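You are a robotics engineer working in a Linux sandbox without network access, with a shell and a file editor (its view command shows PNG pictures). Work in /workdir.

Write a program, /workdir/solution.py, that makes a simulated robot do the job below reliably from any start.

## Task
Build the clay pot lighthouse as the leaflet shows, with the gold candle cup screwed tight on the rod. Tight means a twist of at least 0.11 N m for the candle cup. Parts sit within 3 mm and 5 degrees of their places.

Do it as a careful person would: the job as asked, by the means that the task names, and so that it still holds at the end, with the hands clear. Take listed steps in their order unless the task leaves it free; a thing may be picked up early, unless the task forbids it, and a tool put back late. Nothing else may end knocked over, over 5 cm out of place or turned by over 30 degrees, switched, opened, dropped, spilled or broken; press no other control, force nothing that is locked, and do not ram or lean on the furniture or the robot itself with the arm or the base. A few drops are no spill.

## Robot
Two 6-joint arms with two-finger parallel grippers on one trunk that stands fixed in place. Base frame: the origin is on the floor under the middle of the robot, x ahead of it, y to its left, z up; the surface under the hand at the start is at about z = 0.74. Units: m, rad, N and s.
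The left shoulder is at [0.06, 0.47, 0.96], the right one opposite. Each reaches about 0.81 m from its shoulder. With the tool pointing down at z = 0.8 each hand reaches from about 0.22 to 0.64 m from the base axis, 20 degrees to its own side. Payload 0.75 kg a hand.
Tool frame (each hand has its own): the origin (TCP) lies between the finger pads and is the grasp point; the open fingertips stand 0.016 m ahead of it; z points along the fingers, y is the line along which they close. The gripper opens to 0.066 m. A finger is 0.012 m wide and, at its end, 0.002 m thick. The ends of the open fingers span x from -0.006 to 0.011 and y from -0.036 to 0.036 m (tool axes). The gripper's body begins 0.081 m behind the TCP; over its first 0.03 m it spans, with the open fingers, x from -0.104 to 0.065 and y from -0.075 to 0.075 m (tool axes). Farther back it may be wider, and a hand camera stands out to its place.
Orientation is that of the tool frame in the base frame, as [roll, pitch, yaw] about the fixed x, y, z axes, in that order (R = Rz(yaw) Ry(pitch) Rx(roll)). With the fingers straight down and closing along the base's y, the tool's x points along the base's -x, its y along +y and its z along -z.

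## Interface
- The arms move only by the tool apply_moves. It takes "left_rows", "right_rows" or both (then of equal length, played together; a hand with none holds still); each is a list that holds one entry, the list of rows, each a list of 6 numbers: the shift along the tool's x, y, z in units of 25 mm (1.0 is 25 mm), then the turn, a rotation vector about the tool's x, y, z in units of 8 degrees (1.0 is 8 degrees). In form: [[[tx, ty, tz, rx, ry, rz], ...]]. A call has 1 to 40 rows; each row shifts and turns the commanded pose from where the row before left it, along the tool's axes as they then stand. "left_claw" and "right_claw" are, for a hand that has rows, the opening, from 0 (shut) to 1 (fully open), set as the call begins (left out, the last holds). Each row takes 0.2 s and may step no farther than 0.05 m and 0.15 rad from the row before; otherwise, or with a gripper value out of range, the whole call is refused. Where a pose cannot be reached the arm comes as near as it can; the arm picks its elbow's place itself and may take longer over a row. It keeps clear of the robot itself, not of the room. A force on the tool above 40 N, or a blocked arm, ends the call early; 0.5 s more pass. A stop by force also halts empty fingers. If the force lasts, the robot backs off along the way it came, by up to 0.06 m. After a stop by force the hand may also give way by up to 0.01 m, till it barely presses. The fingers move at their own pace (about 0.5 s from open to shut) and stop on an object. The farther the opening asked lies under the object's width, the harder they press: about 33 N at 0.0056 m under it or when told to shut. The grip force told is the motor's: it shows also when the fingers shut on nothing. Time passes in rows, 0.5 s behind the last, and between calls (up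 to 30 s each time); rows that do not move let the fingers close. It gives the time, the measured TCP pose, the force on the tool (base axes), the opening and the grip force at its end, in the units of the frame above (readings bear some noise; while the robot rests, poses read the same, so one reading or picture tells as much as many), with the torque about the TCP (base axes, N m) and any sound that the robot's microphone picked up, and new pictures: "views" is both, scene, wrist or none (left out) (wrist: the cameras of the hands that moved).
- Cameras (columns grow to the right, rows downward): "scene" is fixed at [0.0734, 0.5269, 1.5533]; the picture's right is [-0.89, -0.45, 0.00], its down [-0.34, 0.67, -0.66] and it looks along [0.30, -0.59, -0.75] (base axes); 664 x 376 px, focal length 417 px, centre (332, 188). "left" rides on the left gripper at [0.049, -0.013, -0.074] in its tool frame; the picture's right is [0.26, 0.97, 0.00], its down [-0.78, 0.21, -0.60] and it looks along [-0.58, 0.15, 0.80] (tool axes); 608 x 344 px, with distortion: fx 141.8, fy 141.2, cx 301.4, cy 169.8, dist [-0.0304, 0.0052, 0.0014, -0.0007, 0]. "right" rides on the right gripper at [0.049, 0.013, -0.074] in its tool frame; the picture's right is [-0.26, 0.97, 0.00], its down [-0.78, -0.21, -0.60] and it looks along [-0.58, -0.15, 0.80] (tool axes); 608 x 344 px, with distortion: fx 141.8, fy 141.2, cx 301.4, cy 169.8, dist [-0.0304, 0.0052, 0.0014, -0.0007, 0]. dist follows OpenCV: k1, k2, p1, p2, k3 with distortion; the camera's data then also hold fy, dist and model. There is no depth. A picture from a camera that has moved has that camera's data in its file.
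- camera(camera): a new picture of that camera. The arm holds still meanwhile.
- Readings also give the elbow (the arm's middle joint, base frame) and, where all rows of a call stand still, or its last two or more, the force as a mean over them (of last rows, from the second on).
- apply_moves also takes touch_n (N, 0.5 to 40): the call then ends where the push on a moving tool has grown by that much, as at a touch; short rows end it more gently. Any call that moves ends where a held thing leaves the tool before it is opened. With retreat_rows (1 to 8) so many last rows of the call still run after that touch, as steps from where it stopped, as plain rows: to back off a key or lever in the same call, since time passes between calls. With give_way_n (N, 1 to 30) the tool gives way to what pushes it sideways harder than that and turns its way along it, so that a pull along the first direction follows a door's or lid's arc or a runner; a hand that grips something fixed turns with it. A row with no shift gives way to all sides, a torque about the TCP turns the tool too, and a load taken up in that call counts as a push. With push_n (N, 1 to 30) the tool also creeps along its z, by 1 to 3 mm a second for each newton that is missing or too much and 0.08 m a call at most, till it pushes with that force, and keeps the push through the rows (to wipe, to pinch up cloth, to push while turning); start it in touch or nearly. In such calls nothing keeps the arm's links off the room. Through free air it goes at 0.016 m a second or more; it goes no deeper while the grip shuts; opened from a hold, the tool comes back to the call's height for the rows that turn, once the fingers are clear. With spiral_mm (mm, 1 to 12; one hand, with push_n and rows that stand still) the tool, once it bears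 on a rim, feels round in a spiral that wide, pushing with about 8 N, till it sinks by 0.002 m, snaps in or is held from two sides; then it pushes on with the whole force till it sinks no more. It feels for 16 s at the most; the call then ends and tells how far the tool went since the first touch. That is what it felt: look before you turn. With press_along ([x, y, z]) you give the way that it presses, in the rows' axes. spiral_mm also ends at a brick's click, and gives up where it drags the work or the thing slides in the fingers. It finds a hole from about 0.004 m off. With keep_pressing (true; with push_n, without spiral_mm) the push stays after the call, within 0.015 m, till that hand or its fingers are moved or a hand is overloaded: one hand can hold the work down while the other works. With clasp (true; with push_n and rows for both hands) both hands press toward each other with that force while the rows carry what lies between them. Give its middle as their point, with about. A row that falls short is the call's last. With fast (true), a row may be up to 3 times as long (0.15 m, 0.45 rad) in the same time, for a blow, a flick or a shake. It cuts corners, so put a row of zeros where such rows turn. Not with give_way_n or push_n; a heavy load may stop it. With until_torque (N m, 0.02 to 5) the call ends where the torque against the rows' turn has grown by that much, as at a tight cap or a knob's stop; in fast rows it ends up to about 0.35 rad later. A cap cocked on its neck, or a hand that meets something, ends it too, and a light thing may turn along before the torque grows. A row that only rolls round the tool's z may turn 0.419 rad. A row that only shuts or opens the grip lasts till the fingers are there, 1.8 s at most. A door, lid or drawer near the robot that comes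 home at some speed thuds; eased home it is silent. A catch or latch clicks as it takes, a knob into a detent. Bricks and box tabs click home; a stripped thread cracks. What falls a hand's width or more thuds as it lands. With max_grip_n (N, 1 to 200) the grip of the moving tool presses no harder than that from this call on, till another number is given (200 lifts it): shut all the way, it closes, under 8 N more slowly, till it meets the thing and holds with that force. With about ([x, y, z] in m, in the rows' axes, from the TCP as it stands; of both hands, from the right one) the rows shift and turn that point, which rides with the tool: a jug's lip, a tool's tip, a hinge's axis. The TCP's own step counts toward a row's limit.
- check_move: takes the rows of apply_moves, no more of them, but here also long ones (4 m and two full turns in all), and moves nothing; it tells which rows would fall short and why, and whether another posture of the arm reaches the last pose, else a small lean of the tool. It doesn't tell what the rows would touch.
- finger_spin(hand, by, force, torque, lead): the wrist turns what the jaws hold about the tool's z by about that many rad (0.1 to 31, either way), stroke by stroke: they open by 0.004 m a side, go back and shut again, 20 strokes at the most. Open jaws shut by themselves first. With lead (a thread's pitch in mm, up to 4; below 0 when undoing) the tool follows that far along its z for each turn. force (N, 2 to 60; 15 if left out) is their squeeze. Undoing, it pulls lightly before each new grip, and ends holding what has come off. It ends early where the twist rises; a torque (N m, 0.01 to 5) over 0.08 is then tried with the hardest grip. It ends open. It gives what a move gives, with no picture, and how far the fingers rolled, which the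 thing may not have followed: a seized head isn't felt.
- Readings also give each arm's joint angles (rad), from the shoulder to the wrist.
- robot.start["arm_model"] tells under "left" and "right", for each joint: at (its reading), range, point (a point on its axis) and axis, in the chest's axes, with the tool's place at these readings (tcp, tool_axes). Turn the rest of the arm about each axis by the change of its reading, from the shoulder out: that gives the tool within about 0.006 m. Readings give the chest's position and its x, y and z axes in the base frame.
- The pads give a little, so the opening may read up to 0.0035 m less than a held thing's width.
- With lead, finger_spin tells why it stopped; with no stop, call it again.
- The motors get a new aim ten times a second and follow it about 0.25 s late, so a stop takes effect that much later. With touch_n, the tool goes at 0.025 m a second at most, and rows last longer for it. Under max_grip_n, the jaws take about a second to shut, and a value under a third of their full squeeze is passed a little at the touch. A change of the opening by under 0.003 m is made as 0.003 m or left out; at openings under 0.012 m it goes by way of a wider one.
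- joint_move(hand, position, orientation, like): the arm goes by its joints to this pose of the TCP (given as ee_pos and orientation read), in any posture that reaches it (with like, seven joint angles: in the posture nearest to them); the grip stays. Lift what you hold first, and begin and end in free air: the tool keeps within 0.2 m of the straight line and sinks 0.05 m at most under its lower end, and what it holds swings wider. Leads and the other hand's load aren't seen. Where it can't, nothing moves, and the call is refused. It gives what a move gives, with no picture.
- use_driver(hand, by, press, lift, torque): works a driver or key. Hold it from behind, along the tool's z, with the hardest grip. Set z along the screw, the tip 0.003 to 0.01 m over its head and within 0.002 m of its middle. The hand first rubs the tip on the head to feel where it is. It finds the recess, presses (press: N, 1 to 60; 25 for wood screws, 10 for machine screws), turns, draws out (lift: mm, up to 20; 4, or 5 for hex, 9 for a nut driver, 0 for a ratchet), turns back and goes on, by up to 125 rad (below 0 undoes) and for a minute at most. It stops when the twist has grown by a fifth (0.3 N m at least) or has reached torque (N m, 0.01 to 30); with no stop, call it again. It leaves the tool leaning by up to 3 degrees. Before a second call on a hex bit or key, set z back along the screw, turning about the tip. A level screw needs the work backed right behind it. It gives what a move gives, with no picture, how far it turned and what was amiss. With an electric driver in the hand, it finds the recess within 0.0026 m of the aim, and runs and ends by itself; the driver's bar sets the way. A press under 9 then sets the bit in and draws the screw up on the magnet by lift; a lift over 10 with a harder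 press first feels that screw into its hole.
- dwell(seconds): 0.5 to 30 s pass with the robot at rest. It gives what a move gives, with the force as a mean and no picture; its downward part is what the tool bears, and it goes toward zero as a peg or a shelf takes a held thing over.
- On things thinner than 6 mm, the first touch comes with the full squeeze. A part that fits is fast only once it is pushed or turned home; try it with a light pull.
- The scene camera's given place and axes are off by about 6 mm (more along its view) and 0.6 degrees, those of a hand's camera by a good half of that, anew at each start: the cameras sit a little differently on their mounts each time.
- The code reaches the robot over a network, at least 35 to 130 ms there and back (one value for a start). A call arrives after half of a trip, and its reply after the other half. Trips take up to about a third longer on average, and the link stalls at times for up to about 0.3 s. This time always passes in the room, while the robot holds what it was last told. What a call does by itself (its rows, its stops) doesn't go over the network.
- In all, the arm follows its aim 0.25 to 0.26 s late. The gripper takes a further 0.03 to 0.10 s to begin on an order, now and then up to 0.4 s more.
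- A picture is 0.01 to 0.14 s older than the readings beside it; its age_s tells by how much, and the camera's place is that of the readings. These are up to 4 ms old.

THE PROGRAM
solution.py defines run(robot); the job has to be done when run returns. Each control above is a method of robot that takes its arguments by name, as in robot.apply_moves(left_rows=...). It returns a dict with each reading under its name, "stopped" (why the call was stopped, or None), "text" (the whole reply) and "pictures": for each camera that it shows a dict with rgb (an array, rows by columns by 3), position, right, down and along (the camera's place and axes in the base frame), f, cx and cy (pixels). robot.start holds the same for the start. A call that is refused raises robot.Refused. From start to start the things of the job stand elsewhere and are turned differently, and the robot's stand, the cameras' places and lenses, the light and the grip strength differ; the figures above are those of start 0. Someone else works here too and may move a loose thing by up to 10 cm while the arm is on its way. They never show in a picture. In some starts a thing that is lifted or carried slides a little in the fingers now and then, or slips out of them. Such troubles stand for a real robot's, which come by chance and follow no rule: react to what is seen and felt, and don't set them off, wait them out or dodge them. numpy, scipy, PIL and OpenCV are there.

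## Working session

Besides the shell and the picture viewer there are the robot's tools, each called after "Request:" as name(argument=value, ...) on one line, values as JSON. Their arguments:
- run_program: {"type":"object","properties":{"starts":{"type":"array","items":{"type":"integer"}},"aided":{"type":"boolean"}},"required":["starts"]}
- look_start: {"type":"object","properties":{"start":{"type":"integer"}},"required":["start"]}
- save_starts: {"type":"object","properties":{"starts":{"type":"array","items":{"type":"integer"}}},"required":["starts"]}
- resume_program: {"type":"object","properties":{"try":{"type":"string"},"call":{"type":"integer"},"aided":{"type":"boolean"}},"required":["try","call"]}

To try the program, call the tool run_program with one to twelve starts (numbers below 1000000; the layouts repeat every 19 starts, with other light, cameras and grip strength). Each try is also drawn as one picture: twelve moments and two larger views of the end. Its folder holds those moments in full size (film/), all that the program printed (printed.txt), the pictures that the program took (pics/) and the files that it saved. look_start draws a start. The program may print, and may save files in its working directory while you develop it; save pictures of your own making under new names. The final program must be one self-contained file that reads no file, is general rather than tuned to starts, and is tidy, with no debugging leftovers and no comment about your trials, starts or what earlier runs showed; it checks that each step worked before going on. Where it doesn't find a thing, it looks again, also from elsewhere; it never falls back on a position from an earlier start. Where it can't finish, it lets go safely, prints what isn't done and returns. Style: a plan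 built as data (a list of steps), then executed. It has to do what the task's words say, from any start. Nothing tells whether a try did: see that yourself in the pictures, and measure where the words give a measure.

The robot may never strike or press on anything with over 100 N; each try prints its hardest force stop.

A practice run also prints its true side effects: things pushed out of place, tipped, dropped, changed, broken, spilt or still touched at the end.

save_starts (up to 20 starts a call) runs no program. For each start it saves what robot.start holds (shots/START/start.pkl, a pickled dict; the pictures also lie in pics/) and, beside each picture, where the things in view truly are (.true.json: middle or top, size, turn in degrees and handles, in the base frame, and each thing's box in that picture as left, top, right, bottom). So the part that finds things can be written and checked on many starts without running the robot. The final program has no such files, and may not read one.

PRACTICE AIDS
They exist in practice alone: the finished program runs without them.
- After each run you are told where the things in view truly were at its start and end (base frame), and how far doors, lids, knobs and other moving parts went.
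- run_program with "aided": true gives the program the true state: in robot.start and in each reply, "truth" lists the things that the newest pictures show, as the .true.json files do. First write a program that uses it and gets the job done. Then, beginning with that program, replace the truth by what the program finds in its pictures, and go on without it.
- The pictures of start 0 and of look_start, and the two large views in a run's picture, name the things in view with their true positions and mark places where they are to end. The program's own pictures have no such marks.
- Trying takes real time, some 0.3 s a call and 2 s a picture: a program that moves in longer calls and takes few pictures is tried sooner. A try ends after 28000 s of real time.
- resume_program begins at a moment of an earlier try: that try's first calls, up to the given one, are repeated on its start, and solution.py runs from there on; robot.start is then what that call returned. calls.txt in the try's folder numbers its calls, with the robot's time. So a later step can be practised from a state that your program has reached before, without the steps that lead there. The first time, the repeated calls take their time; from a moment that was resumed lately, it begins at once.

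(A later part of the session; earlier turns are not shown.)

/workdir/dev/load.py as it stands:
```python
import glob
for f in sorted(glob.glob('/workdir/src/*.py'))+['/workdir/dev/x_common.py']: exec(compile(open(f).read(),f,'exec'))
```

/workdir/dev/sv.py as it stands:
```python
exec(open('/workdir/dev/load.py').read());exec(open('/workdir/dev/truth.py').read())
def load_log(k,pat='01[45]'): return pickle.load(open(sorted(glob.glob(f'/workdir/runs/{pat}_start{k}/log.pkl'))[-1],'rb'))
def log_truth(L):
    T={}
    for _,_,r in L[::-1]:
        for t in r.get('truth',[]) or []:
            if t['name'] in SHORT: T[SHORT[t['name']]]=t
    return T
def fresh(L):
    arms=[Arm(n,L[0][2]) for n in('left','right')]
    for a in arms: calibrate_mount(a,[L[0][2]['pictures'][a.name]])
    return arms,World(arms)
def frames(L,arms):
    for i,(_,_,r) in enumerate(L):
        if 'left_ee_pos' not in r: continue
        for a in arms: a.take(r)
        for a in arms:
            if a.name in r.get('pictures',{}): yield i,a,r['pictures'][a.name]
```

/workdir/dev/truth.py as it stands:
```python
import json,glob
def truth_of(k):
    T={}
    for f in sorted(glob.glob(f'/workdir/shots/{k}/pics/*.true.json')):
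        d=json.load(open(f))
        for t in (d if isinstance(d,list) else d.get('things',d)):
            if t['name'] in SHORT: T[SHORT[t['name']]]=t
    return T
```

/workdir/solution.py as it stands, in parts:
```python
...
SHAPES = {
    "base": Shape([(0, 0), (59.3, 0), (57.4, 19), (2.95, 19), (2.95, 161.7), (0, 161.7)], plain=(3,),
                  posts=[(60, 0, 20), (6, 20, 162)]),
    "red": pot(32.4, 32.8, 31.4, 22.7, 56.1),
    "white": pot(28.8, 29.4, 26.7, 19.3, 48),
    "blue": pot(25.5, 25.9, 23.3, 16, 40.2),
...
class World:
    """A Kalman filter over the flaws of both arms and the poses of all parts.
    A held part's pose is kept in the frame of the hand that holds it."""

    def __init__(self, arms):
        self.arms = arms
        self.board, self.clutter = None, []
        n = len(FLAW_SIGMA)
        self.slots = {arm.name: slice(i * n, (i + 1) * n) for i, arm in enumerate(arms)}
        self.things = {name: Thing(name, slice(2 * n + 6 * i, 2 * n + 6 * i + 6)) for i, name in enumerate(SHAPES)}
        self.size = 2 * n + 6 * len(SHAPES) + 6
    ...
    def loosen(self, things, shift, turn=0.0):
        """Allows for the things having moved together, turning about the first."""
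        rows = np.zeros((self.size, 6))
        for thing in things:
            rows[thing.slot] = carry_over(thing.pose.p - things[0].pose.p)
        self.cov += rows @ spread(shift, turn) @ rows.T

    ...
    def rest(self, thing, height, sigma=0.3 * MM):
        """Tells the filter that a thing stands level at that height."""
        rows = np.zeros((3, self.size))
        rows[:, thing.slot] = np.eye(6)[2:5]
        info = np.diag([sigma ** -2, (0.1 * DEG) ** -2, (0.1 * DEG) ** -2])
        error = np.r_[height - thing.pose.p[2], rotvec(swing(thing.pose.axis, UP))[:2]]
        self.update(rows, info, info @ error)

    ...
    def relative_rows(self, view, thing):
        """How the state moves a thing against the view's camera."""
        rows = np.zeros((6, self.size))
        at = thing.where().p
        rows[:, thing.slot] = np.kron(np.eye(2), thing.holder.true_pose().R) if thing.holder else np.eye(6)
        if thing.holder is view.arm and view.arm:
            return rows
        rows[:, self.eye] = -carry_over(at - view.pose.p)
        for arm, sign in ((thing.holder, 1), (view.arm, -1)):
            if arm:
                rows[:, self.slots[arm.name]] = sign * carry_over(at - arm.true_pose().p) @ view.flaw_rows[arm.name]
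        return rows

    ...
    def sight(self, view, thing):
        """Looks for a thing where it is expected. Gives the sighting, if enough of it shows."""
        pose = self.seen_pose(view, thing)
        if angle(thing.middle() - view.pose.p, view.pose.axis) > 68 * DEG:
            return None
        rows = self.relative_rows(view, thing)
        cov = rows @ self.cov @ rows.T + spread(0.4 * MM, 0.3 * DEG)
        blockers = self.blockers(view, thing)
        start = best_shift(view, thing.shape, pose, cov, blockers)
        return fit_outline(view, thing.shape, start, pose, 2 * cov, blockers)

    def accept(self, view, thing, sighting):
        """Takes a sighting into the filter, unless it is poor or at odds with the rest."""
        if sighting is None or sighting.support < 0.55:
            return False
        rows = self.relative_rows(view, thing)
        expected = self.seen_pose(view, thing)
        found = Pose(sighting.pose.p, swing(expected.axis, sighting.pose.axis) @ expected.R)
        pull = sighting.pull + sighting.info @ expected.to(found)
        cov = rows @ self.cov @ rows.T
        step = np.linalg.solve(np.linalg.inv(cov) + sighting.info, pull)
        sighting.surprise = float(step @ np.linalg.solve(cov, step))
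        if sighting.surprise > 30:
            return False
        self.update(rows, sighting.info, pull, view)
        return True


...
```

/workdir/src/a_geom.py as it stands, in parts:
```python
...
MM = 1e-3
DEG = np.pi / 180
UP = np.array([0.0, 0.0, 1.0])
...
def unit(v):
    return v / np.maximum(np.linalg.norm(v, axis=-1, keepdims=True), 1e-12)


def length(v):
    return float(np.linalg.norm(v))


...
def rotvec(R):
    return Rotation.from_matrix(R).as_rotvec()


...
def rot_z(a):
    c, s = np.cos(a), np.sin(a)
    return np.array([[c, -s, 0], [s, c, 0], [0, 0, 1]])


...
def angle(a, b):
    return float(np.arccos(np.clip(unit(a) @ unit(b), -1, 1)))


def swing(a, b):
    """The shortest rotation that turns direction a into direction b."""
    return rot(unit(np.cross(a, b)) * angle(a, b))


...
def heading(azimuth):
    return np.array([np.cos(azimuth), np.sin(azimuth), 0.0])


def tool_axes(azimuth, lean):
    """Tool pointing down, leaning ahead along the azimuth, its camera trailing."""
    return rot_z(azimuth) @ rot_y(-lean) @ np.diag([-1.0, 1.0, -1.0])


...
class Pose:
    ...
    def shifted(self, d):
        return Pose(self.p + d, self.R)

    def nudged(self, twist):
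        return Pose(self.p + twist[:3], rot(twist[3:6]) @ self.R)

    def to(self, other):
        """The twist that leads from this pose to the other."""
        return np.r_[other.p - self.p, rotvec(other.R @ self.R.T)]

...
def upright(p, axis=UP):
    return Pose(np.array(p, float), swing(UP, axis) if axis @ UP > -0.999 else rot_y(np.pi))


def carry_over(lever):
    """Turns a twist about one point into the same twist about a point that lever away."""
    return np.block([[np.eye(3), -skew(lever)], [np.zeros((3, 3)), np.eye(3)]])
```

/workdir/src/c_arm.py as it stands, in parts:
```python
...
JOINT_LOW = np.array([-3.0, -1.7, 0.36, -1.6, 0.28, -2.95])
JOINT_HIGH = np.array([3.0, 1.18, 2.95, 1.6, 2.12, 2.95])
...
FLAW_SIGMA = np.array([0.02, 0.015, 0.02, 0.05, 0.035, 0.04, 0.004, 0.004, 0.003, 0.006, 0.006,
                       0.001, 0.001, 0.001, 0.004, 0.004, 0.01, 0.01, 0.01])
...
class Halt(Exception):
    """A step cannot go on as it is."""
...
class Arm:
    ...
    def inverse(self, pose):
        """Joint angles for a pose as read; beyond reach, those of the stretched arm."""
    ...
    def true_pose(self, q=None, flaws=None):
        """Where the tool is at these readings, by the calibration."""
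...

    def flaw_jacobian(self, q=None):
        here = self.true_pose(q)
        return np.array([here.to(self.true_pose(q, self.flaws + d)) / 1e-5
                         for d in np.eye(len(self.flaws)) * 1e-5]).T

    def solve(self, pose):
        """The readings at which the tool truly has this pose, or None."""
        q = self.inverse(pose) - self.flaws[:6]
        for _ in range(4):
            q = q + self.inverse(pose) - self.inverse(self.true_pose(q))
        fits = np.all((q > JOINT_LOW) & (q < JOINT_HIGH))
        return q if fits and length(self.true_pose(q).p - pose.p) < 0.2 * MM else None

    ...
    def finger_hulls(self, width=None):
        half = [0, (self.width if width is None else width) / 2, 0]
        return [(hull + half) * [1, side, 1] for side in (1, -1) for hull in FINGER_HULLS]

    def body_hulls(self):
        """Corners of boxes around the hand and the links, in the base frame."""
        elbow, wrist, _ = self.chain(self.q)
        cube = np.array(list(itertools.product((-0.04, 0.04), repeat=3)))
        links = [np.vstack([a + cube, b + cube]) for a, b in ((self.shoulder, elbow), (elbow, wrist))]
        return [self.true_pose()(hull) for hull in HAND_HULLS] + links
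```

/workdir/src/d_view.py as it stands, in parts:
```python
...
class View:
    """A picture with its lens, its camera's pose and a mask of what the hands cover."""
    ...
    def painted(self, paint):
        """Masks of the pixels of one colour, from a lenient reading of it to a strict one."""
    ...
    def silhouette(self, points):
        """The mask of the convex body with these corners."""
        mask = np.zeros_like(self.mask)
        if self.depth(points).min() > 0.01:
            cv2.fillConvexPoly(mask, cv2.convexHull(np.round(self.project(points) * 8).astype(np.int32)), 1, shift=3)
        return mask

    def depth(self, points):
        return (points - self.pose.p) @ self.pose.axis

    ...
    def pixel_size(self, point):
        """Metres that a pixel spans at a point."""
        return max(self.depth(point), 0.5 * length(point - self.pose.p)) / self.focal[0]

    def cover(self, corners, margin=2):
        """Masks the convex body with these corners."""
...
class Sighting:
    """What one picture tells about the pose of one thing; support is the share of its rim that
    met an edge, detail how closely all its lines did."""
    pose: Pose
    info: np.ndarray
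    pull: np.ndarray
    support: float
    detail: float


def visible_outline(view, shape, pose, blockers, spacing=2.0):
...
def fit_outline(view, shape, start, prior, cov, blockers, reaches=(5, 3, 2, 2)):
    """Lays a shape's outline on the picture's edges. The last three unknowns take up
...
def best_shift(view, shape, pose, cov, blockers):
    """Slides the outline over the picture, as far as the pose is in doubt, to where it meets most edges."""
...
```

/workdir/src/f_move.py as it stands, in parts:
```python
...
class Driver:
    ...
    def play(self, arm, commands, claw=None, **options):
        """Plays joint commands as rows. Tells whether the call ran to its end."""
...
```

View /workdir/tmp/leafs.png

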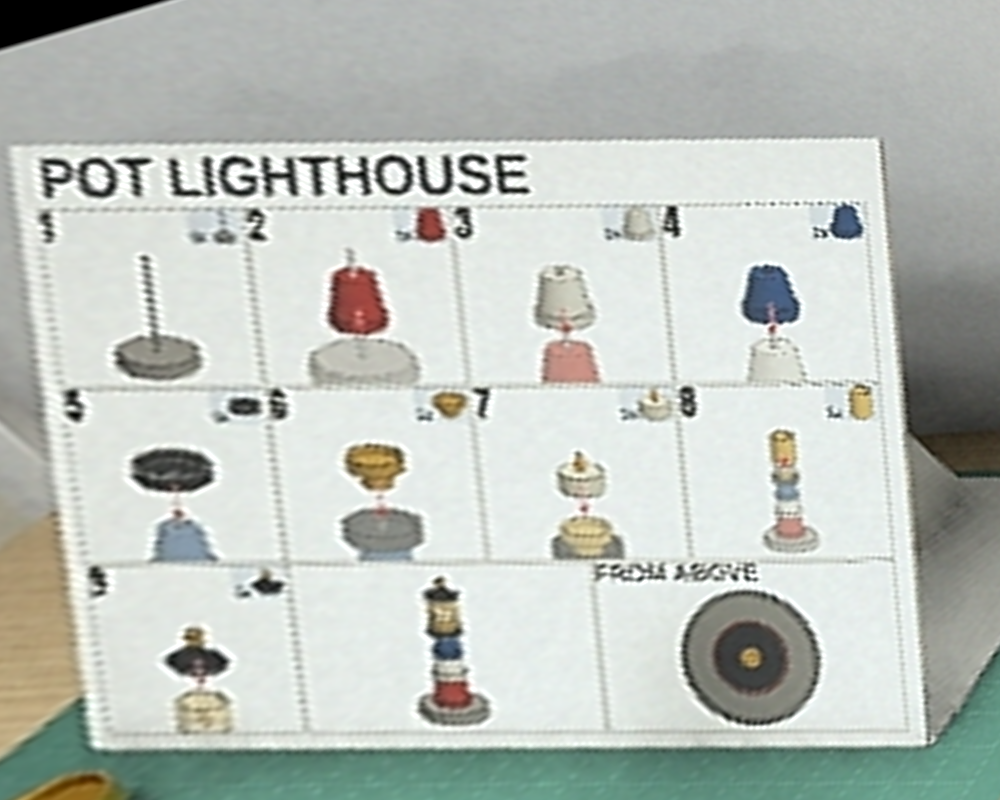

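View /workdir/runs/007_start2/film.png

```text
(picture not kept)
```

```bash
cd /workdir && cut -c1-200 runs/007_start2/printed.txt | head -130
```

```text
  look 5 l  cup+0.78/2 tub+1.00/5 bas+0.90/1
  look 5 r  can+0.88/1 roo+1.00/0 sau+1.00/1 whi+0.81/7 bas+0.78/10 blu+0.97/4 red+1.00/2 tub+0.97/13
===== red
  look 7 l  red+0.93/5 sau+1.00/2 bas+0.88/11 tub+1.00/1
  hover err mm [-0.859  0.2   -0.535] deg [ 0.197 -0.076 -0.128] F [-0.9  0.1 -3.1] w 0.066 calls 9
  look 10 l  red+0.93/1 bas+0.80/8
  down err mm [-0.483  0.735  0.548] deg [ 0.274 -0.161 -0.036] F [ 2.3 -0.8  3. ] w 0.066 calls 11
  settled err mm [0.58  0.083 0.496] deg [-0.03   0.018  0.092] F [-5.9  3.2  1.2] w 0.066 calls 17
  look 18 l  red+0.88/0
  truth red [0.504, 0.202, 0.777] 0 [0.749, 0.805] est [504.403 202.112 749.131] [-0.003 -0.002  1.   ]
  shut err mm [-0.303 -0.099  1.064] deg [ 0.148 -0.088 -0.081] F [-4.9  3.   1.1] w 0.049 calls 20
  grip 9.6
  rel [22.048  0.069 56.69 ] [-0.421 -0.006 -0.907]
  look 22 l  red+0.89/0 sau+1.00/0 bas+0.88/6 tub+1.00/0
  rel [21.295 -0.121 56.7  ] [-0.421  0.003 -0.907] 0.049
  truth red [0.504, 0.202, 0.837] 0 [0.809, 0.865] est [505.129 202.921 809.232] [0.006 0.    1.   ]
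  look 25 l under red+0.87/0 sau+1.00/2 roo+0.90/1 bas+0.91/6 whi+0.86/7
  look 25 r under bas+0.88/7 blu-0.99/51 red-0.96/32 sau+0.96/19 whi+0.93/7 can-0.53/0
  look 27 l under red+0.87/0 sau+1.00/0 bas+0.90/3 whi+0.88/4
  look 27 r under bas+0.86/1 red+0.90/18 tub+0.97/3 cup-0.50/0 sau+0.95/2 blu+0.99/11 whi+1.00/4
  over err mm [ 0.13  -0.556  0.641] deg [ 0.2    0.023 -0.196] F [ 11.1 -13.9   0.9] w 0.049 calls 31
  look 32 l  red+0.86/0 sau+1.00/1 bas+0.88/2 whi+0.94/1
  look 32 r  bas+0.86/3 red+0.93/3 tub+0.98/1 cup+0.61/16 sau+0.93/2 blu+0.97/2 whi+1.00/2
  rel [21.297 -0.127 56.766] [-0.421  0.001 -0.907] 0.049
  in err mm [-0.864  1.059 -3.149] deg [0.053 0.281 0.326] F [ 0.4 -3.   2.4] w 0.049 calls 33
  settled err mm [-0.643 -0.292 -0.03 ] deg [ 0.117 -0.13  -0.279] F [-3.9  4.7 -1. ] w 0.049 calls 39
  look 40 l  red+0.86/0 bas+0.79/4
  look 40 r  red+0.99/1 bas+0.83/1
  in err mm [-0.626 -1.2    0.567] deg [-0.138  0.128  0.065] F [ 1.7 -1.5  2.5] w 0.049 calls 41
  settled err mm [-0.658 -0.517 -0.561] deg [-0.199  0.215  0.111] F [ 1.6 -1.7  2.2] w 0.049 calls 47
  look 48 l  red+0.87/0 bas+0.80/4
  look 48 r  red+1.00/1 bas+0.83/4
  truth red [0.424, -0.042, 0.887] 0 [0.859, 0.915] est [425.475 -40.85  860.704] [-0.004 -0.003  1.   ]
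  truth base [0.425, -0.042, 0.83] 0 [0.749, 0.91] est [424.677 -42.076 748.142] [0.002 0.004 1.   ]
  through err mm [ 0.166  0.227 -2.925] deg [0.154 0.067 0.044] F [ 3.1 -1.6  2.9] w 0.049 calls 49
  look 50 l  red+0.88/0 bas+0.86/2
  look 50 r  red+0.99/1 bas+0.83/3
  truth red [0.424, -0.044, 0.873] 0 [0.844, 0.901] est [424.546 -42.087 846.131] [-0.001  0.003  1.   ]
  truth base [0.425, -0.042, 0.83] 0 [0.749, 0.91] est [424.676 -42.06  748.12 ] [0.002 0.004 1.   ]
  down 80 err mm [-0.167 -0.501 -2.667] deg [-0.213 -0.055 -0.104] F [ 2.1 -2.3  2.1] w 0.049 calls 51
  down 65 err mm [-0.135 -0.662 -2.792] deg [-0.218 -0.041 -0.101] F [ 2.4 -3.   2. ] w 0.049 calls 52
  down 50 err mm [-0.283 -0.329 -1.987] deg [-0.206 -0.082  0.15 ] F [ 1.3 -2.1  2.6] w 0.049 calls 53
  down 35 err mm [ 0.048 -0.586 -3.018] deg [-0.157 -0.038  0.083] F [ 2.2 -2.   2.5] w 0.049 calls 54
  down 31 err mm [ 0.036 -0.818 -3.205] deg [-0.074 -0.06   0.093] F [ 2.7 -2.8  1.6] w 0.049 calls 55
  down 27 err mm [ 0.092 -0.56  -3.411] deg [-0.068 -0.069  0.121] F [ 2.  -1.6  2.6] w 0.049 calls 56
  down 23 err mm [ 0.096 -1.187 -0.44 ] deg [-0.411 -0.273  0.114] F [-3.6  5.3  2.7] w 0.049 calls 57
  down 19 err mm [-0.407  0.259 -3.63 ] deg [-0.089 -0.045  0.203] F [-0.7  1.   4.2] w 0.049 calls 58
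  down 15 err mm [-1.334  0.761 -7.019] deg [0.407 0.427 0.221] F [ 1.5 -1.6 11.8] w 0.0493 calls 59
  look 60 l  red+0.88/8 bas+0.79/10 sau+1.00/3 whi+0.93/10 blu-0.82/32
  look 60 r  bas+0.87/0 red+1.00/5 tub+0.92/2 cup+0.63/5 sau+0.93/3 blu+0.97/2 whi+1.00/0
  truth red [0.424, -0.044, 0.797] 0 [0.769, 0.825] est [425.485 -43.119 769.761] [-0.006  0.005  1.   ]
  truth base [0.424, -0.043, 0.83] 0 [0.749, 0.91] est [424.53  -42.067 747.972] [0.002 0.002 1.   ]
  look 62 l  bas+0.81/12 red+0.88/0 sau+0.96/0 can+0.95/0 whi+0.98/1 blu+0.81/19
  look 62 r  bas+0.85/1 red+1.00/6 tub+0.93/1 cup+0.78/6 sau+0.94/1 blu+0.97/2 whi+1.00/1
  truth red [0.425, -0.044, 0.797] 0 [0.769, 0.825] est [424.702 -42.719 769.43 ] [-0.001 -0.003  1.   ]
  look 64 l  bas+0.86/3 sau+0.95/0 red+1.00/2 can+0.92/1 whi+0.91/2 blu+0.99/7 tub-0.91/74
  look 64 r  bas+0.83/5 red+0.98/2 tub+1.00/2 cup+0.74/2 sau+0.93/3 blu+0.98/2 whi+1.00/1
  truth red [0.425, -0.044, 0.797] 0 [0.769, 0.825] est [424.729 -42.625 769.576] [-0.003 -0.003  1.   ]
  truth base [0.424, -0.043, 0.83] 0 [0.749, 0.91] est [424.596 -42.101 748.004] [0.002 0.001 1.   ]
===== white
  look 68 r  red+1.00/3 sau+0.94/1 bas+0.62/7 whi+0.83/6 blu+0.99/1 can+0.83/4 roo+1.00/9
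  hover err mm [ 0.131 -0.288 -0.404] deg [-0.146 -0.248  0.44 ] F [ 5.6  5.2 -4.5] w 0.066 calls 75
  look 76 r  whi+0.89/2 sau+1.00/2 red+1.00/6 bas+0.76/28 blu+0.98/20 can+0.84/11 roo+0.80/15
  down err mm [-0.039  1.219  1.1  ] deg [ 0.185  0.019 -0.19 ] F [1.3 1.2 2.5] w 0.066 calls 77
  settled err mm [-0.024  0.51   0.589] deg [ 0.026  0.108 -0.206] F [-0.4 -0.2 -4.1] w 0.066 calls 79
  look 80 r  whi+0.94/9
  truth white [0.358, -0.183, 0.773] 0 [0.749, 0.797] est [ 358.137 -182.058  750.087] [-0.001 -0.003  1.   ]
  shut err mm [-1.831 -1.631 -1.73 ] deg [-0.429  0.57  -0.351] F [1.8 1.3 0.8] w 0.0431 calls 82
  grip 9.7
  rel [15.091  0.125 49.77 ] [-0.268 -0.003 -0.963]
  look 84 r  whi+0.92/1 red+1.00/1 sau+0.97/0 bas+0.81/2 blu+0.98/1 can+0.77/1 roo+1.00/2
  rel [13.389 -0.358 50.224] [-0.286 -0.002 -0.958] 0.0431
  truth white [0.36, -0.181, 0.833] 1 [0.809, 0.858] est [ 361.211 -180.286  810.337] [0.008 0.009 1.   ]
  look 87 r under whi+0.87/2 bas+0.95/16 tub+1.00/17 red+1.00/3 sau+0.73/17
  look 87 l under bas-0.89/34 red+1.00/0 sau+0.96/0 can+0.95/0 whi+0.92/20 blu+1.00/0 tub-1.00/50
  look 89 r under whi+0.88/2 bas+0.97/4 tub+1.00/17 cup+0.92/1 red+1.00/3 sau+0.75/10
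  look 89 l under bas+0.83/7 sau+0.95/6 red+1.00/11 can+1.00/0 whi+0.92/11 blu+0.99/13 tub+1.00/24
  over err mm [0.191 0.403 1.079] deg [ 0.364 -0.127 -0.19 ] F [6.8 9.6 0.7] w 0.0431 calls 90
  look 91 r  whi+0.92/2 bas+0.90/5 tub+1.00/12 red+0.98/4 cup+0.81/2 sau+0.69/6
  look 91 l  bas+0.87/7 sau+0.95/4 red+1.00/7 can+0.95/0 whi+0.86/2 blu+0.99/18 tub+1.00/1
  rel [13.517 -0.373 49.948] [-0.285  0.002 -0.959] 0.0431
  in err mm [-0.203 -0.001  3.078] deg [ 0.147 -0.121 -0.112] F [1.6 1.4 2. ] w 0.0431 calls 92
  settled err mm [ 0.78  -0.182 -0.006] deg [-0.192 -0.332 -0.098] F [ 0.4  0.4 -4.5] w 0.0428 calls 98
  look 99 r  whi+0.96/18 bas+0.85/2
  look 99 l  whi+0.84/4 bas+0.86/10
  in err mm [ 0.15  -0.344  0.06 ] deg [-0.189 -0.116 -0.194] F [ 7.4  9.  -0.3] w 0.0428 calls 100
  settled err mm [ 0.15  -0.344  0.06 ] deg [-0.189 -0.116 -0.194] F [ 7.4  9.  -0.3] w 0.0428 calls 100
  look 101 r  whi+0.93/16 bas+0.80/2
  look 101 l  whi+0.88/3 bas+0.85/6
  truth white [0.424, -0.043, 0.89] 2 [0.865, 0.915] est [424.627 -41.947 868.102] [0.003 0.    1.   ]
  truth base [0.424, -0.043, 0.83] 0 [0.749, 0.91] est [424.762 -42.601 747.809] [0.001 0.003 1.   ]
  through err mm [0.193 0.396 0.005] deg [0.043 0.052 0.239] F [1.4 1.  2.6] w 0.0428 calls 102
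  look 103 r  whi+0.93/11 bas+0.75/6
  look 103 l  whi+0.96/1 bas+0.85/4
  truth white [0.424, -0.043, 0.873] 2 [0.848, 0.898] est [424.667 -43.073 850.689] [0.003 0.004 1.   ]
  truth base [0.424, -0.043, 0.83] 0 [0.749, 0.91] est [424.811 -42.609 747.815] [0.001 0.004 1.   ]
  down 88 err mm [-0.363 -0.182  1.149] deg [ 0.363 -0.221 -0.185] F [1.6 1.5 2.9] w 0.0428 calls 104
  down 87 err mm [0.867 0.81  1.137] deg [-0.1  -0.05  0.26] F [ 7.9  9.2 -2.4] w 0.0428 calls 105
  down 83 err mm [-0.688 -0.716 -3.318] deg [-0.369  0.496 -0.086] F [-1.6 -1.5  2. ] w 0.0428 calls 106
  down 79 err mm [0.988 0.995 1.249] deg [ 0.14   0.038 -0.206] F [-1.9 -3.3  1.2] w 0.0428 calls 107
  down 75 err mm [-0.284 -0.685 -2.27 ] deg [-0.346  0.18  -0.163] F [-1.6 -1.7  1.6] w 0.0428 calls 108
  down 71 err mm [ 0.525  0.616 -0.448] deg [-0.266  0.099 -0.063] F [1.1 0.  3.2] w 0.0428 calls 109
  down 67 err mm [-0.934 -0.805 -4.189] deg [-0.412  0.45  -0.136] F [-7.6 -8.6  4.6] w 0.0428 calls 110
  down 63 err mm [-1.513 -1.114 -7.407] deg [-0.626  0.639 -0.088] F [ 1.2  0.  12.9] w 0.0431 calls 111
  look 112 r  whi+0.95/11 bas+0.78/15 red-0.97/43 tub+0.98/7 sau-0.92/51
  look 112 l  whi+0.98/3 bas+0.82/16 sau+0.93/1 red+0.98/8 blu+0.97/12 tub+1.00/4
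  truth white [0.426, -0.042, 0.841] 0 [0.817, 0.865] est [426.79  -40.923 818.073] [-0.01  -0.009  1.   ]
  truth base [0.425, -0.042, 0.83] 0 [0.749, 0.911] est [424.769 -42.611 747.78 ] [0.001 0.004 1.   ]
  look 114 r  whi+0.90/1 bas+0.83/14 red-0.96/41 tub+1.00/2 sau-0.94/43
  look 114 l  whi+1.00/4 bas+0.88/12 sau+0.95/1 red+0.98/7 blu+0.99/7 tub+1.00/2
  truth white [0.426, -0.042, 0.841] 0 [0.817, 0.865] est [426.322 -41.058 818.233] [0.008 0.006 1.   ]
  look 116 r  whi+0.96/2 bas+0.88/2 red+1.00/4 tub+1.00/0 sau+0.81/3 blu+0.82/2
  look 116 l  whi+0.95/1 bas+0.82/9 sau+0.94/1 red+0.98/5 can+0.94/0 blu+0.98/6 tub+1.00/2
  truth white [0.426, -0.042, 0.841] 0 [0.817, 0.865] est [426.208 -41.128 818.256] [0.004 0.003 1.   ]
  truth base [0.425, -0.042, 0.83] 0 [0.749, 0.91] est [424.813 -42.571 747.7  ] [0.001 0.004 1.   ]
===== blue
  look 120 r  tub+1.00/3 red+0.98/3 bas+0.82/2 cup+0.86/0 blu+0.93/4 whi+0.88/1 sau+0.95/8
  hover err mm [-0.093  0.029  0.853] deg [ 0.051 -0.026  0.443] F [ 0.1  0.2 -4.1] w 0.066 calls 124
  look 125 r  blu+0.94/3 tub+0.97/0 red+1.00/3 cup+0.94/0 bas+0.70/2 whi+0.88/1 sau+0.98/2
  down err mm [0.72  1.059 0.792] deg [ 0.099 -0.037 -0.045] F [0.5 0.2 3.8] w 0.066 calls 126
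  settled err mm [0.323 1.359 0.885] deg [ 0.082  0.041 -0.09 ] F [-3.2 -6.   2.2] w 0.066 calls 132
  look 133 r  blu+0.93/1
  truth blue [0.308, -0.061, 0.769] 0 [0.749, 0.789] est [308.487 -60.72  750.115] [-0.002 -0.002  1.   ]
  shut err mm [ 0.188 -0.754  0.227] deg [ 0.03  -0.046  0.065] F [-1.6 -2.3  1.8] w 0.0384 calls 135
  grip 10.1
  rel [10.354 -0.578 41.746] [-0.255  0.001 -0.967]
  look 137 r  blu+0.98/0 tub+1.00/1 red+1.00/4 bas+0.89/1 sau+0.96/2
  rel [ 9.653 -0.271 42.289] [-0.274  0.005 -0.962] 0.0384
  truth blue [0.309, -0.06, 0.828] 0 [0.808, 0.848] est [309.083 -58.855 808.977] [0.002 0.021 1.   ]
  look 140 r under blu+0.98/0 whi+0.95/2 bas+0.92/3 tub+1.00/6 red+0.91/1 sau+0.76/9
```

```bash
cd /workdir && cp -r src tmp/src_v0 && python3 - <<'E'
import re
def sub(f,a,b,cnt=1):
    s=open(f).read()
    assert a in s,(f,a)
    open(f,'w').write(s.replace(a,b,cnt))
# ---- arm
sub('src/c_arm.py','''        q = self.inverse(pose) - self.flaws[:6]
        for _ in range(4):
            q = q + self.inverse(pose) - self.inverse(self.true_pose(q))
''','''        plain = self.inverse(pose)
        if np.any((plain < JOINT_LOW - 0.16) | (plain > JOINT_HIGH + 0.16)):
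            return None
        q = plain - self.flaws[:6]
        for _ in range(4):
            q = q + plain - self.inverse(self.true_pose(q))
''')
sub('src/c_arm.py','''    def flaw_jacobian(''','''    def flange(self):
        """The tool's frame about whose z the wrist truly rolls."""
        return self.true_pose(flaws=np.r_[self.flaws[:11], np.zeros(5), self.flaws[16:]])

    def point_jacobian(self, point):
        """How the joints move a point of the room that rides with the hand."""
        local = self.true_pose().inverse()(point)
        return np.array([(self.true_pose(self.q + d)(local) - point) / 1e-5 for d in np.eye(6) * 1e-5]).T

    def flaw_jacobian(''')
# ---- view
sub('src/d_view.py','''    met an edge, detail how closely all its lines did."""''','''    met an edge, detail how closely all its lines did."""''')
E
cat > src/e_map.py <<'E'


# ---------------------------------------------------------------- what is where

TABLE_TOP, BOARD_TOP = 0.740, 0.749
BOARD_HALF = np.array([0.28, 0.26])
LEAFLET_FOOT, LEAFLET_HALF, LEAFLET_TOP = 0.078, 0.21, np.array([0.271, 0, 0.265])
VIEW_SIGMA = np.array([0.4 * MM] * 3 + [0.1 * DEG] * 3)
# How far the flaws of an arm drift while its joints turn by one radian.
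DRIFT_SIGMA = np.r_[0, 0, 0, np.full(3, 0.002), np.full(3, 0.7 * MM), np.zeros(10)]


def spread(shift, turn):
    return np.diag(np.r_[np.broadcast_to(shift, 3), np.broadcast_to(turn, 3)] ** 2.0)


@dataclass(eq=False)
class Thing:
    name: str
    slot: slice
    pose: Pose = None
    holder: Arm = None
    built: bool = False
    upset: bool = False
    missed: int = 0

    @property
    def shape(self):
        return SHAPES[self.name]

    def where(self):
        return self.holder.true_pose() @ self.pose if self.holder else self.pose

    def point(self, height):
        return self.where()([0, 0, height])

    def middle(self):
        return self.point(self.shape.height / 2)


class World:
    """A Kalman filter over the flaws of both arms and the poses of all parts.
    A held part's pose is kept in the frame of the hand that holds it."""

    def __init__(self, arms):
        self.arms = arms
        self.board = None
        n = len(FLAW_SIGMA)
        self.slots = {arm.name: slice(i * n, (i + 1) * n) for i, arm in enumerate(arms)}
        self.postures = {arm.name: arm.q for arm in arms}
        self.things = {name: Thing(name, slice(2 * n + 6 * i, 2 * n + 6 * i + 6)) for i, name in enumerate(SHAPES)}
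        self.base = self.things["base"]
        self.size = 2 * n + 6 * len(SHAPES) + 6
        self.eye = slice(self.size - 6, self.size)
        self.cov = np.diag(np.r_[FLAW_SIGMA, FLAW_SIGMA, np.ones(self.size - 2 * n)] ** 2)
        for arm in arms:
            rows = np.zeros((3, self.size))
            typical = Pose(arm.shoulder + [0.33, 0.3 * arm.sign, -0.12], tool_axes(0, 0))
            rows[:, self.slots[arm.name]] = arm.flaw_jacobian(arm.inverse(typical))[:3]
            self.measure(rows, np.zeros(3), np.full(3, 7 * MM))

    def known(self):
        return [thing for thing in self.things.values() if thing.pose is not None]

    def tower(self):
        return [self.base] + [thing for thing in self.known() if thing.built]

    def held(self, arm):
        return [thing for thing in self.known() if thing.holder is arm]

    def other(self, arm):
        return self.arms[arm is self.arms[0]]

    def reset(self, slot, cov):
        self.cov[slot, :] = self.cov[:, slot] = 0
        self.cov[slot, slot] = cov

    def put(self, thing, pose, cov, holder=None):
        thing.pose = holder.true_pose().inverse() @ pose if holder else pose
        thing.holder, thing.built, thing.missed = holder, False, 0
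        self.reset(thing.slot, cov)

    def loosen(self, things, shift, turn=0.0):
        """Allows for the things having moved together, turning about the first."""
        rows = np.zeros((self.size, 6))
        for thing in things:
            rows[thing.slot] = carry_over(thing.pose.p - things[0].pose.p)
        self.cov += rows @ spread(shift, turn) @ rows.T

    def update(self, rows, info, pull, view=None):
        cross = self.cov @ rows.T
        blend = np.linalg.inv(np.eye(len(info)) + info @ rows @ cross)
        x = cross @ blend @ pull
        self.cov -= cross @ blend @ info @ cross.T
        self.cov = (self.cov + self.cov.T) / 2
        before = view.arm.true_pose() @ view.arm.mount if view else None
        for arm in self.arms:
            arm.flaws = arm.flaws + x[self.slots[arm.name]]
        for thing in self.known():
            thing.pose = thing.pose.nudged(x[thing.slot])
        if view:
            view.pose = view.pose.nudged(x[self.eye]).nudged(before.to(view.arm.true_pose() @ view.arm.mount))

    def measure(self, rows, error, sigma):
        self.update(rows, np.diag(sigma ** -2.0), error / sigma ** 2)

    def rest(self, thing, height):
        """Tells the filter that a thing stands level at that height."""
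        rows = np.zeros((3, self.size))
        rows[:, thing.slot] = np.eye(6)[2:5]
        error = np.r_[height - thing.pose.p[2], rotvec(swing(thing.pose.axis, UP))[:2]]
        self.measure(rows, error, np.array([0.3 * MM, 0.1 * DEG, 0.1 * DEG]))

    def tie(self, thing, height, play):
        """Tells the filter that a thing sits on the base's axis at that height, within its play."""
        rows = np.zeros((5, self.size))
        rows[:, thing.slot] = np.eye(6)[:5]
        rows[:, self.base.slot] = -carry_over(height * UP)[:5]
        error = np.r_[self.base.point(height) - thing.pose.p, rotvec(swing(thing.pose.axis, self.base.pose.axis))[:2]]
        self.measure(rows, error, np.array([play, play, 0.6 * MM, 0.5 * DEG, 0.5 * DEG]))

    def ground(self, p):
        """The height of the surface under a point, how far it lies outside the board, and which way is out."""
        local = self.board.inverse()(p)[:2]
        i = np.argmax(abs(local) - BOARD_HALF)
        beyond = abs(local[i]) - BOARD_HALF[i]
        return BOARD_TOP if beyond < 0 else TABLE_TOP, beyond, self.board.R[:, i] * np.sign(local[i])

    def on_edge(self, shape, p):
        return -0.015 < self.ground(p)[1] < shape.radius + 0.02

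    def lay(self, thing, pose, doubt):
        """Enters a thing as lying on the board or the table, about there."""
        self.put(thing, pose, spread(doubt, 8 * DEG))
        height, edge = self.ground(thing.middle())[0], self.on_edge(thing.shape, thing.middle())
        if not edge and angle(pose.axis, UP) < 20 * DEG:
            self.rest(thing, height)
        else:
            rows = np.zeros((1, self.size))
            rows[0, thing.slot][2] = 1
            error = (TABLE_TOP + 2 * MM if edge else height) - pose(thing.shape.body)[:, 2].min()
            self.measure(rows, np.array([error]), np.array([4 * MM]))

    def open_view(self, picture, arm):
        view = View(picture, arm.true_pose() @ arm.mount)
        view.arm = arm
        view.flaw_rows = {hand.name: hand.flaw_jacobian() for hand in self.arms}
        self.reset(self.eye, np.diag(VIEW_SIGMA ** 2))
        for hand in self.arms:
            slot, turned = self.slots[hand.name], length((hand.q - self.postures[hand.name])[:5])
            self.cov[slot, slot] += np.diag(DRIFT_SIGMA ** 2 * turned)
            self.postures[hand.name] = hand.q
            tool = hand.true_pose()
            for hull in hand.finger_hulls():
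                view.cover(tool(hull), 2 if hand is arm else 3)
            if hand is not arm:
                for hull in hand.body_hulls():
                    view.cover(hull)
        return view

    def relative_rows(self, view, thing):
        """How the state moves a thing against the view's camera."""
        rows = np.zeros((6, self.size))
        at = thing.where().p
        rows[:, thing.slot] = np.kron(np.eye(2), thing.holder.true_pose().R) if thing.holder else np.eye(6)
        if thing.holder is view.arm:
            return rows
        rows[:, self.eye] = -carry_over(at - view.pose.p)
        for arm, sign in ((thing.holder, 1), (view.arm, -1)):
            if arm:
                rows[:, self.slots[arm.name]] = sign * carry_over(at - arm.true_pose().p) @ view.flaw_rows[arm.name]
        return rows

    def seen_pose(self, view, thing):
        if thing.holder is view.arm:
            return view.pose @ view.arm.mount.inverse() @ thing.pose
        return thing.where()

    def blockers(self, view, thing):
        way = unit(thing.middle() - view.pose.p)
        near = []
        for other in self.known():
            if other is not thing:
                room = sum(np.hypot(t.shape.radius, t.shape.height / 2) for t in (thing, other))
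                if length(np.cross(other.middle() - view.pose.p, way)) < room:
                    near.append((other.shape, self.seen_pose(view, other)))
        return near

    def in_view(self, view, thing):
        """The share of a thing's rim that should show in a view."""
        way = thing.middle() - view.pose.p
        if angle(way, view.pose.axis) > 62 * DEG or length(way) > 0.3 + 7 * thing.shape.radius:
            return 0
        pose = self.seen_pose(view, thing)
        whole = thing.shape.outline(pose, view.pose.p, 4 * view.pixel_size(thing.middle()))[2]
        shown = visible_outline(view, thing.shape, pose, self.blockers(view, thing), 4)[2]
        return np.count_nonzero(shown) / max(np.count_nonzero(whole), 1)

    def sight(self, view, thing, doubt=spread(0.4 * MM, 0.3 * DEG)):
        """Looks for a thing where it is expected. Gives the sighting, if enough of it shows."""
        pose = self.seen_pose(view, thing)
        rows = self.relative_rows(view, thing)
        cov = rows @ self.cov @ rows.T + doubt
        blockers = self.blockers(view, thing)
        start = best_shift(view, thing.shape, pose, cov, blockers)
        return fit_outline(view, thing.shape, start, pose, 2 * cov, blockers)

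    def accept(self, view, thing, sighting):
        """Takes a sighting into the filter, unless it is poor or at odds with the rest."""
        if sighting is None or sighting.support < 0.6:
            return False
        rows = self.relative_rows(view, thing)
        expected = self.seen_pose(view, thing)
        found = Pose(sighting.pose.p, swing(expected.axis, sighting.pose.axis) @ expected.R)
        pull = sighting.pull + sighting.info @ expected.to(found)
        cov = rows @ self.cov @ rows.T
        step = np.linalg.solve(np.linalg.inv(cov) + sighting.info, pull)
        sighting.surprise = float(step @ np.linalg.solve(cov, step))
        if sighting.surprise > 30:
            return False
        self.update(rows, sighting.info, pull, view)
        thing.missed = 0
        return True
E
cat > src/e_search.py <<'E'


# ---------------------------------------------------------------- finding things

WORK_AREA = np.array([[0.19, -0.62], [0.74, 0.62]])
KERNEL = np.ones((3, 3), np.uint8)
FAIR_MARK = 1.15


def on_level(origin, rays, height):
    return origin + rays * ((height - origin[2]) / np.minimum(rays[..., 2:], -1e-3))


def in_work_area(points):
    return np.all((points[..., :2] > WORK_AREA[0]) & (points[..., :2] < WORK_AREA[1]), -1)


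def floor_votes(view):
    """Points at the board's height, each with a vote: for where it is green, against where it is light."""
    rows, cols = np.mgrid[2:view.mask.shape[0]:4, 2:view.mask.shape[1]:4].reshape(2, -1)
    green = view.painted("green")[0][rows, cols]
    rays = view.rays(np.c_[cols, rows])
    keep = (view.mask[rows, cols] == 0) & (green | (view.level[rows, cols] > 150)) & (rays[:, 2] < -0.45)
    return np.c_[on_level(view.pose.p, rays[keep], BOARD_TOP), np.where(green[keep], 1.0, -1.0)]


def fit_board(votes, cell=4 * MM):
    """Lays the stretch of board before the leaflet where it holds most green and least else."""
    size = np.round(np.array([BOARD_HALF[0] + LEAFLET_FOOT, 2 * BOARD_HALF[1]]) / cell).astype(int)
    edges = [np.arange(0, 0.9, cell), np.arange(-0.8, 0.8, cell)]
    best, board = 0, None
    for yaw in np.arange(-15, 15.1, 1) * DEG:
        turned = votes[:, :3] @ rot_z(yaw)
        total = cv2.integral(np.histogram2d(turned[:, 0], turned[:, 1], edges, weights=votes[:, 3])[0])
        total = total[size[0]:] - total[:-size[0]]
        total = total[:, size[1]:] - total[:, :-size[1]]
        if total.max() > best:
            best, (i, j) = total.max(), np.unravel_index(total.argmax(), total.shape)
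            board = Pose(rot_z(yaw) @ [edges[0][i] + BOARD_HALF[0], edges[1][j] + BOARD_HALF[1], BOARD_TOP], rot_z(yaw))
    if board is None:
        raise Halt("the green board is not in sight")
    return board


def leaflet_mask(world, view):
    ends = np.linspace([LEAFLET_FOOT + 0.005, 0, 0], LEAFLET_TOP, 8)
    face = world.board(np.vstack([ends + [0, y, 0] for y in np.linspace(-LEAFLET_HALF, LEAFLET_HALF, 9)]))
    face = face[view.depth(face) > 0.03]
    return view.silhouette(face) if len(face) > 2 else 0


def patches(world, view, thing, hidden):
    """Convex masks of the patches of a thing's colour that have about its size, each with its middle."""
    found = []
    for mask in view.painted(thing.shape.paint):
        mask = cv2.morphologyEx((mask & (hidden == 0)).astype(np.uint8), cv2.MORPH_OPEN, KERNEL)
        for contour in cv2.findContours(mask, cv2.RETR_EXTERNAL, cv2.CHAIN_APPROX_SIMPLE)[0]:
            hull = cv2.convexHull(contour)
            if cv2.contourArea(hull) < 40 or cv2.contourArea(contour) < 0.3 * cv2.contourArea(hull):
                continue
            patch = cv2.fillConvexPoly(np.zeros_like(mask), hull, 1)
            ray = view.rays(centroid(patch))[0]
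            point = on_level(view.pose.p, ray, BOARD_TOP + 0.015)
            if not in_work_area(point) or angle(ray, view.pose.axis) > 62 * DEG or ray[2] > -0.4:
                continue
            if world.board.inverse()(point)[0] > LEAFLET_FOOT + 0.03 and world.ground(point)[1] < -0.05:
                continue
            usual = view.silhouette(upright(point - 0.015 * UP)(thing.shape.body)).sum()
            if 0.3 * usual < patch.sum() < 2.4 * usual and all(overlap(patch, other, hidden) < 0.9 for other, _ in found):
                found.append((patch, point))
    return found


def centroid(mask):
    moments = cv2.moments(mask, True)
    return np.array([moments["m10"], moments["m01"]]) / max(moments["m00"], 1)


def overlap(a, b, hidden):
    """Intersection over union of two masks, where the view is free."""
    free = hidden == 0
    return np.count_nonzero(a & b & free) / max(np.count_nonzero((a | b) & free), 1)


def resting_axes(world, thing, p):
    """The axes with which a thing can rest at a place, each with a mark for how unusual it is."""
    axes = [(UP, 0)]
    if world.on_edge(thing.shape, p):
        axes += [(np.cos(t) * UP + np.sin(t) * world.ground(p)[2], 0.02) for t in np.array([13, 24, 38, 52]) * DEG]
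    if thing.upset:
        axes += [(-UP, 0.1)] * (thing.name not in ("tube", "base"))
        axes += [(np.cos(t) * UP + np.sin(t) * heading(a), 0.06)
                 for t in thing.shape.side_tilts for a in np.arange(12) * np.pi / 6]
    return axes


def search(world, view, thing):
    """Looks for a loose thing anywhere in a view. Gives the poses found, each behind its mark, the best first."""
    shape = thing.shape
    others = [other for other in world.known() if other is not thing and not other.missed]
    hidden = view.mask | leaflet_mask(world, view)
    for other in others:
        if other.shape.paint == shape.paint:
            hidden = hidden | cv2.dilate(view.silhouette(world.seen_pose(view, other)(other.shape.body)), KERNEL)
    guesses = []
    for patch, point in patches(world, view, thing, hidden):
        floor, middle = world.ground(point)[0], centroid(patch)
        doubt = 0
        if shape.paint == "dark":
            knob = np.count_nonzero(view.painted("yellow")[1] & patch) > 0.015 * patch.sum()
            doubt = 0.25 * (knob != (thing.name == "roof"))
        for axis, odd in resting_axes(world, thing, point):
            pose = upright([0, 0, 0], axis)
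            body = pose(shape.body)
            centre = body.mean(0)
            height = floor - body[:, 2].min() + centre[2]
            pose = pose.shifted(on_level(view.pose.p, view.rays(middle)[0], height) - centre)
            shown = view.silhouette(pose(shape.body)) & (hidden == 0)
            if shown.any():
                ends = on_level(view.pose.p, view.rays([centroid(shown), middle]), height)
                pose = pose.shifted(ends[1] - ends[0])
                fit = overlap(view.silhouette(pose(shape.body)), patch, hidden)
                guesses.append((fit - odd / 2 - doubt, odd, doubt, pose, patch))
    found = []
    for _, odd, doubt, pose, patch in sorted(guesses, key=lambda guess: -guess[0])[:10]:
        blockers = [(other.shape, world.seen_pose(view, other)) for other in others
                    if length(other.middle() - pose.p) < 0.25]
        cov = spread([8 * MM, 8 * MM, 4 * MM], (6 if odd else 2) * DEG)
        sighting = fit_outline(view, shape, pose, pose, cov, blockers)
        if sighting and sighting.support > 0.6 and not any(clash(thing, sighting.pose, other) for other in others):
            outline = view.silhouette(sighting.pose(shape.body))
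            shown = np.count_nonzero(outline & (hidden == 0)) / max(outline.sum(), 1)
            mark = overlap(outline, patch, hidden) + sighting.detail - odd - doubt - 2 * max(0, 0.8 - shown)
            found.append((mark, sighting.pose))
    return sorted((entry for entry in found if entry[0] > FAIR_MARK), key=lambda entry: -entry[0])


def clash(thing, pose, other):
    """Whether a thing at that pose would take the place of another."""
    apart = pose(thing.shape.body).mean(0) - other.where()(other.shape.body).mean(0)
    return not other.holder and length(apart[:2]) < 0.6 * (thing.shape.radius + other.shape.radius)


def track(world, view, thing):
    """Follows a thing in a view, also where it has shifted or was moved. Tells whether it was seen."""
    share = world.in_view(view, thing)
    if share < 0.15:
        return False
    if world.accept(view, thing, world.sight(view, thing)):
        return True
    if share < (0.3 if thing.holder else 0.6):
        return False
    shift, turn = (4 * MM, 6 * DEG) if thing.holder else (np.array([6, 6, 0.5]) * MM, 0.2 * DEG)
    sighting = world.sight(view, thing, spread(shift, turn))
    if sighting and sighting.support > 0.75:
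        world.loosen(world.tower() if thing in world.tower() and not thing.holder else [thing], shift, turn)
        if world.accept(view, thing, sighting):
            return True
    thing.missed += 1
    if thing.holder or thing.built or thing is world.base and len(world.tower()) > 1:
        return False
    return refind(world, view, thing, FAIR_MARK + 0.2)


def refind(world, view, thing, least=FAIR_MARK):
    """Enters a loose thing anew where a view shows it best. Tells whether it does."""
    found = search(world, view, thing)
    if not found or found[0][0] < least:
        return False
    world.lay(thing, found[0][1], 0.01)
    return world.accept(view, thing, world.sight(view, thing))


def map_out(world, shots):
    """Enters the board and the missing things from shots, each an arm, its picture and the readings of both arms."""
    now = [(arm.q, arm.width) for arm in world.arms]

    def views():
        for eye, picture, readings in shots:
            for arm, reading in zip(world.arms, readings):
                arm.q, arm.width = reading
            yield world.open_view(picture, eye)
        for arm, reading in zip(world.arms, now):
            arm.q, arm.width = reading

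    if world.board is None:
        world.board = fit_board(np.vstack([floor_votes(view) for view in views()]))
    wanted = [thing for thing in world.things.values() if thing.pose is None]
    found = [(mark, thing, pose) for view in views() for thing in wanted for mark, pose in search(world, view, thing)]
    backed = [(mark + 0.1 * sum(min(m - FAIR_MARK, 0.4) for m, t, p in found if t is thing and length(p.p - pose.p) < 0.035),
               thing, pose) for mark, thing, pose in found]
    for _, thing, pose in sorted(backed, key=lambda entry: -entry[0]):
        if thing.pose is None and not any(clash(thing, pose, other) for other in world.known()):
            world.lay(thing, pose, 0.015)
    votes = []
    for view in views():
        for thing in sorted(world.known(), key=lambda thing: angle(thing.middle() - view.pose.p, view.pose.axis)):
            if world.in_view(view, thing) > 0.4:
                world.accept(view, thing, world.sight(view, thing))
    if len(wanted) == len(world.things):
        world.board = fit_board(np.vstack([floor_votes(view) for view in views()]))
E
sed -i '/^    votes = \[\]$/d' src/e_search.py
cat > dev/t_survey.py <<'E'
exec(open('/workdir/dev/sv.py').read())
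import sys
for k in map(int,sys.argv[1:]):
    L=load_log(k);T=log_truth(L);arms,W=fresh(L);shots=[]
    for i,a,p in frames(L,arms):
        if i>0: shots.append((a,p,[(b.q,b.width) for b in arms]))
    t0=time.time();map_out(W,shots)
    o=f'{k} {time.time()-t0:.0f}s board {(W.board.p[:2]-T["board"]["centre"][:2])*1e3}'
    for n,t in W.things.items():
        if t.pose is None: o+=f' {n}:NONE';continue
        e=(t.middle()-T[n]['centre'])*1e3
        o+=f' {n[:3]}:{length(e):.0f}'+(f'({angle(t.pose.axis,UP)/DEG:.0f}/{T[n]["tilt"]})' if T[n]['tilt'] or angle(t.pose.axis,UP)>3*DEG else '')
    print(o,flush=True)
E
export OMP_NUM_THREADS=1 OPENBLAS_NUM_THREADS=1; (python3 dev/t_survey.py 0 1 2 3 4 5 6 7 8 9 > tmp/a.txt 2>&1 & python3 dev/t_survey.py 10 11 12 13 14 15 16 17 18 > tmp/b.txt 2>&1; wait); cat tmp/a.txt tmp/b.txt
```

```text
0 2s board [0.054 9.775] bas:8 red:8 whi:8 blu:10 sau:9(15/15) cup:8 can:6 tub:6 roo:8
1 2s board [-1.798  0.868] bas:4 red:6 whi:5 blu:2 sau:2 cup:13 can:9(7/0) tub:8(21/20) roo:2
2 2s board [-5.  3.] bas:4 red:5 whi:3 blu:3 sau:4 cup:6(15/0) can:4 tub:4 roo:4
3 3s board [ 2. -2.] bas:7 red:7 whi:5 blu:9 saucer:NONE cup:6 can:7(16/18) tub:8 roo:0
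4 2s board [-2.074 -9.611] bas:8 red:5(11/12) whi:9 blu:7 sau:9 cup:10 can:10 tub:6 roo:9
5 2s board [ 2.551 -3.606] bas:7 red:6 whi:6 blu:6 sau:8 cup:6 can:4 tub:8 roo:4
6 2s board [ -4. -10.] bas:10 red:17(12/13) whi:10 blu:12 sau:12 cup:15 can:9 tub:8 roo:10
7 2s board [-4. -2.] bas:2 red:1 whi:3 blu:1 sau:6(9/16) cup:NONE can:2 tub:2 roo:3
8 2s board [4.583 0.871] bas:6 red:4 whi:5 blu:5 sau:3 cup:1 can:3 tube:NONE roo:4
9 2s board [ 2.049 -2.494] bas:1 red:2 whi:1 blu:1 sau:4 cup:3 can:1 tub:2 roo:2
10 3s board [ 2.249 -0.232] bas:3 red:3 whi:4 blu:3 sau:27 cup:4 can:3 tub:3 roo:5
11 2s board [ 1.783 -0.909] bas:1 red:2 whi:2 blu:3 sau:2(9/11) cup:14 can:12(29/0) tub:5 roof:NONE
12 2s board [ 3.293 -2.764] bas:5 red:5(12/14) whi:5 blu:6 sau:6 cup:6 can:7(12/0) tub:7 roo:8
13 2s board [-1.749 -4.549] bas:4 red:NONE whi:3 blu:2 sau:4(11/12) cup:NONE can:4 tub:3 roo:5
14 2s board [ 0. -4.] bas:5 red:8 whi:6 blu:6 sau:13 cup:18(20/0) can:518(32/0) tub:6 roo:8
15 2s board [ -7. -13.] bas:16 red:12 white:NONE blu:10 sau:15 cup:10(51/51) can:15(22/26) tub:10 roo:14
16 2s board [-2.  4.] bas:1 red:1 whi:5 blu:1 sau:5 cup:4 can:3 tub:1 roo:4
17 2s board [-3.317 -7.71 ] bas:8 red:8 whi:10 blu:7 sau:10 cup:7 can:6 tub:6 roo:14
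18 2s board [2.131 4.937] bas:2 red:2 whi:3 blu:3 sau:3 cup:4(19/41) can:3 tub:2 roo:4
```

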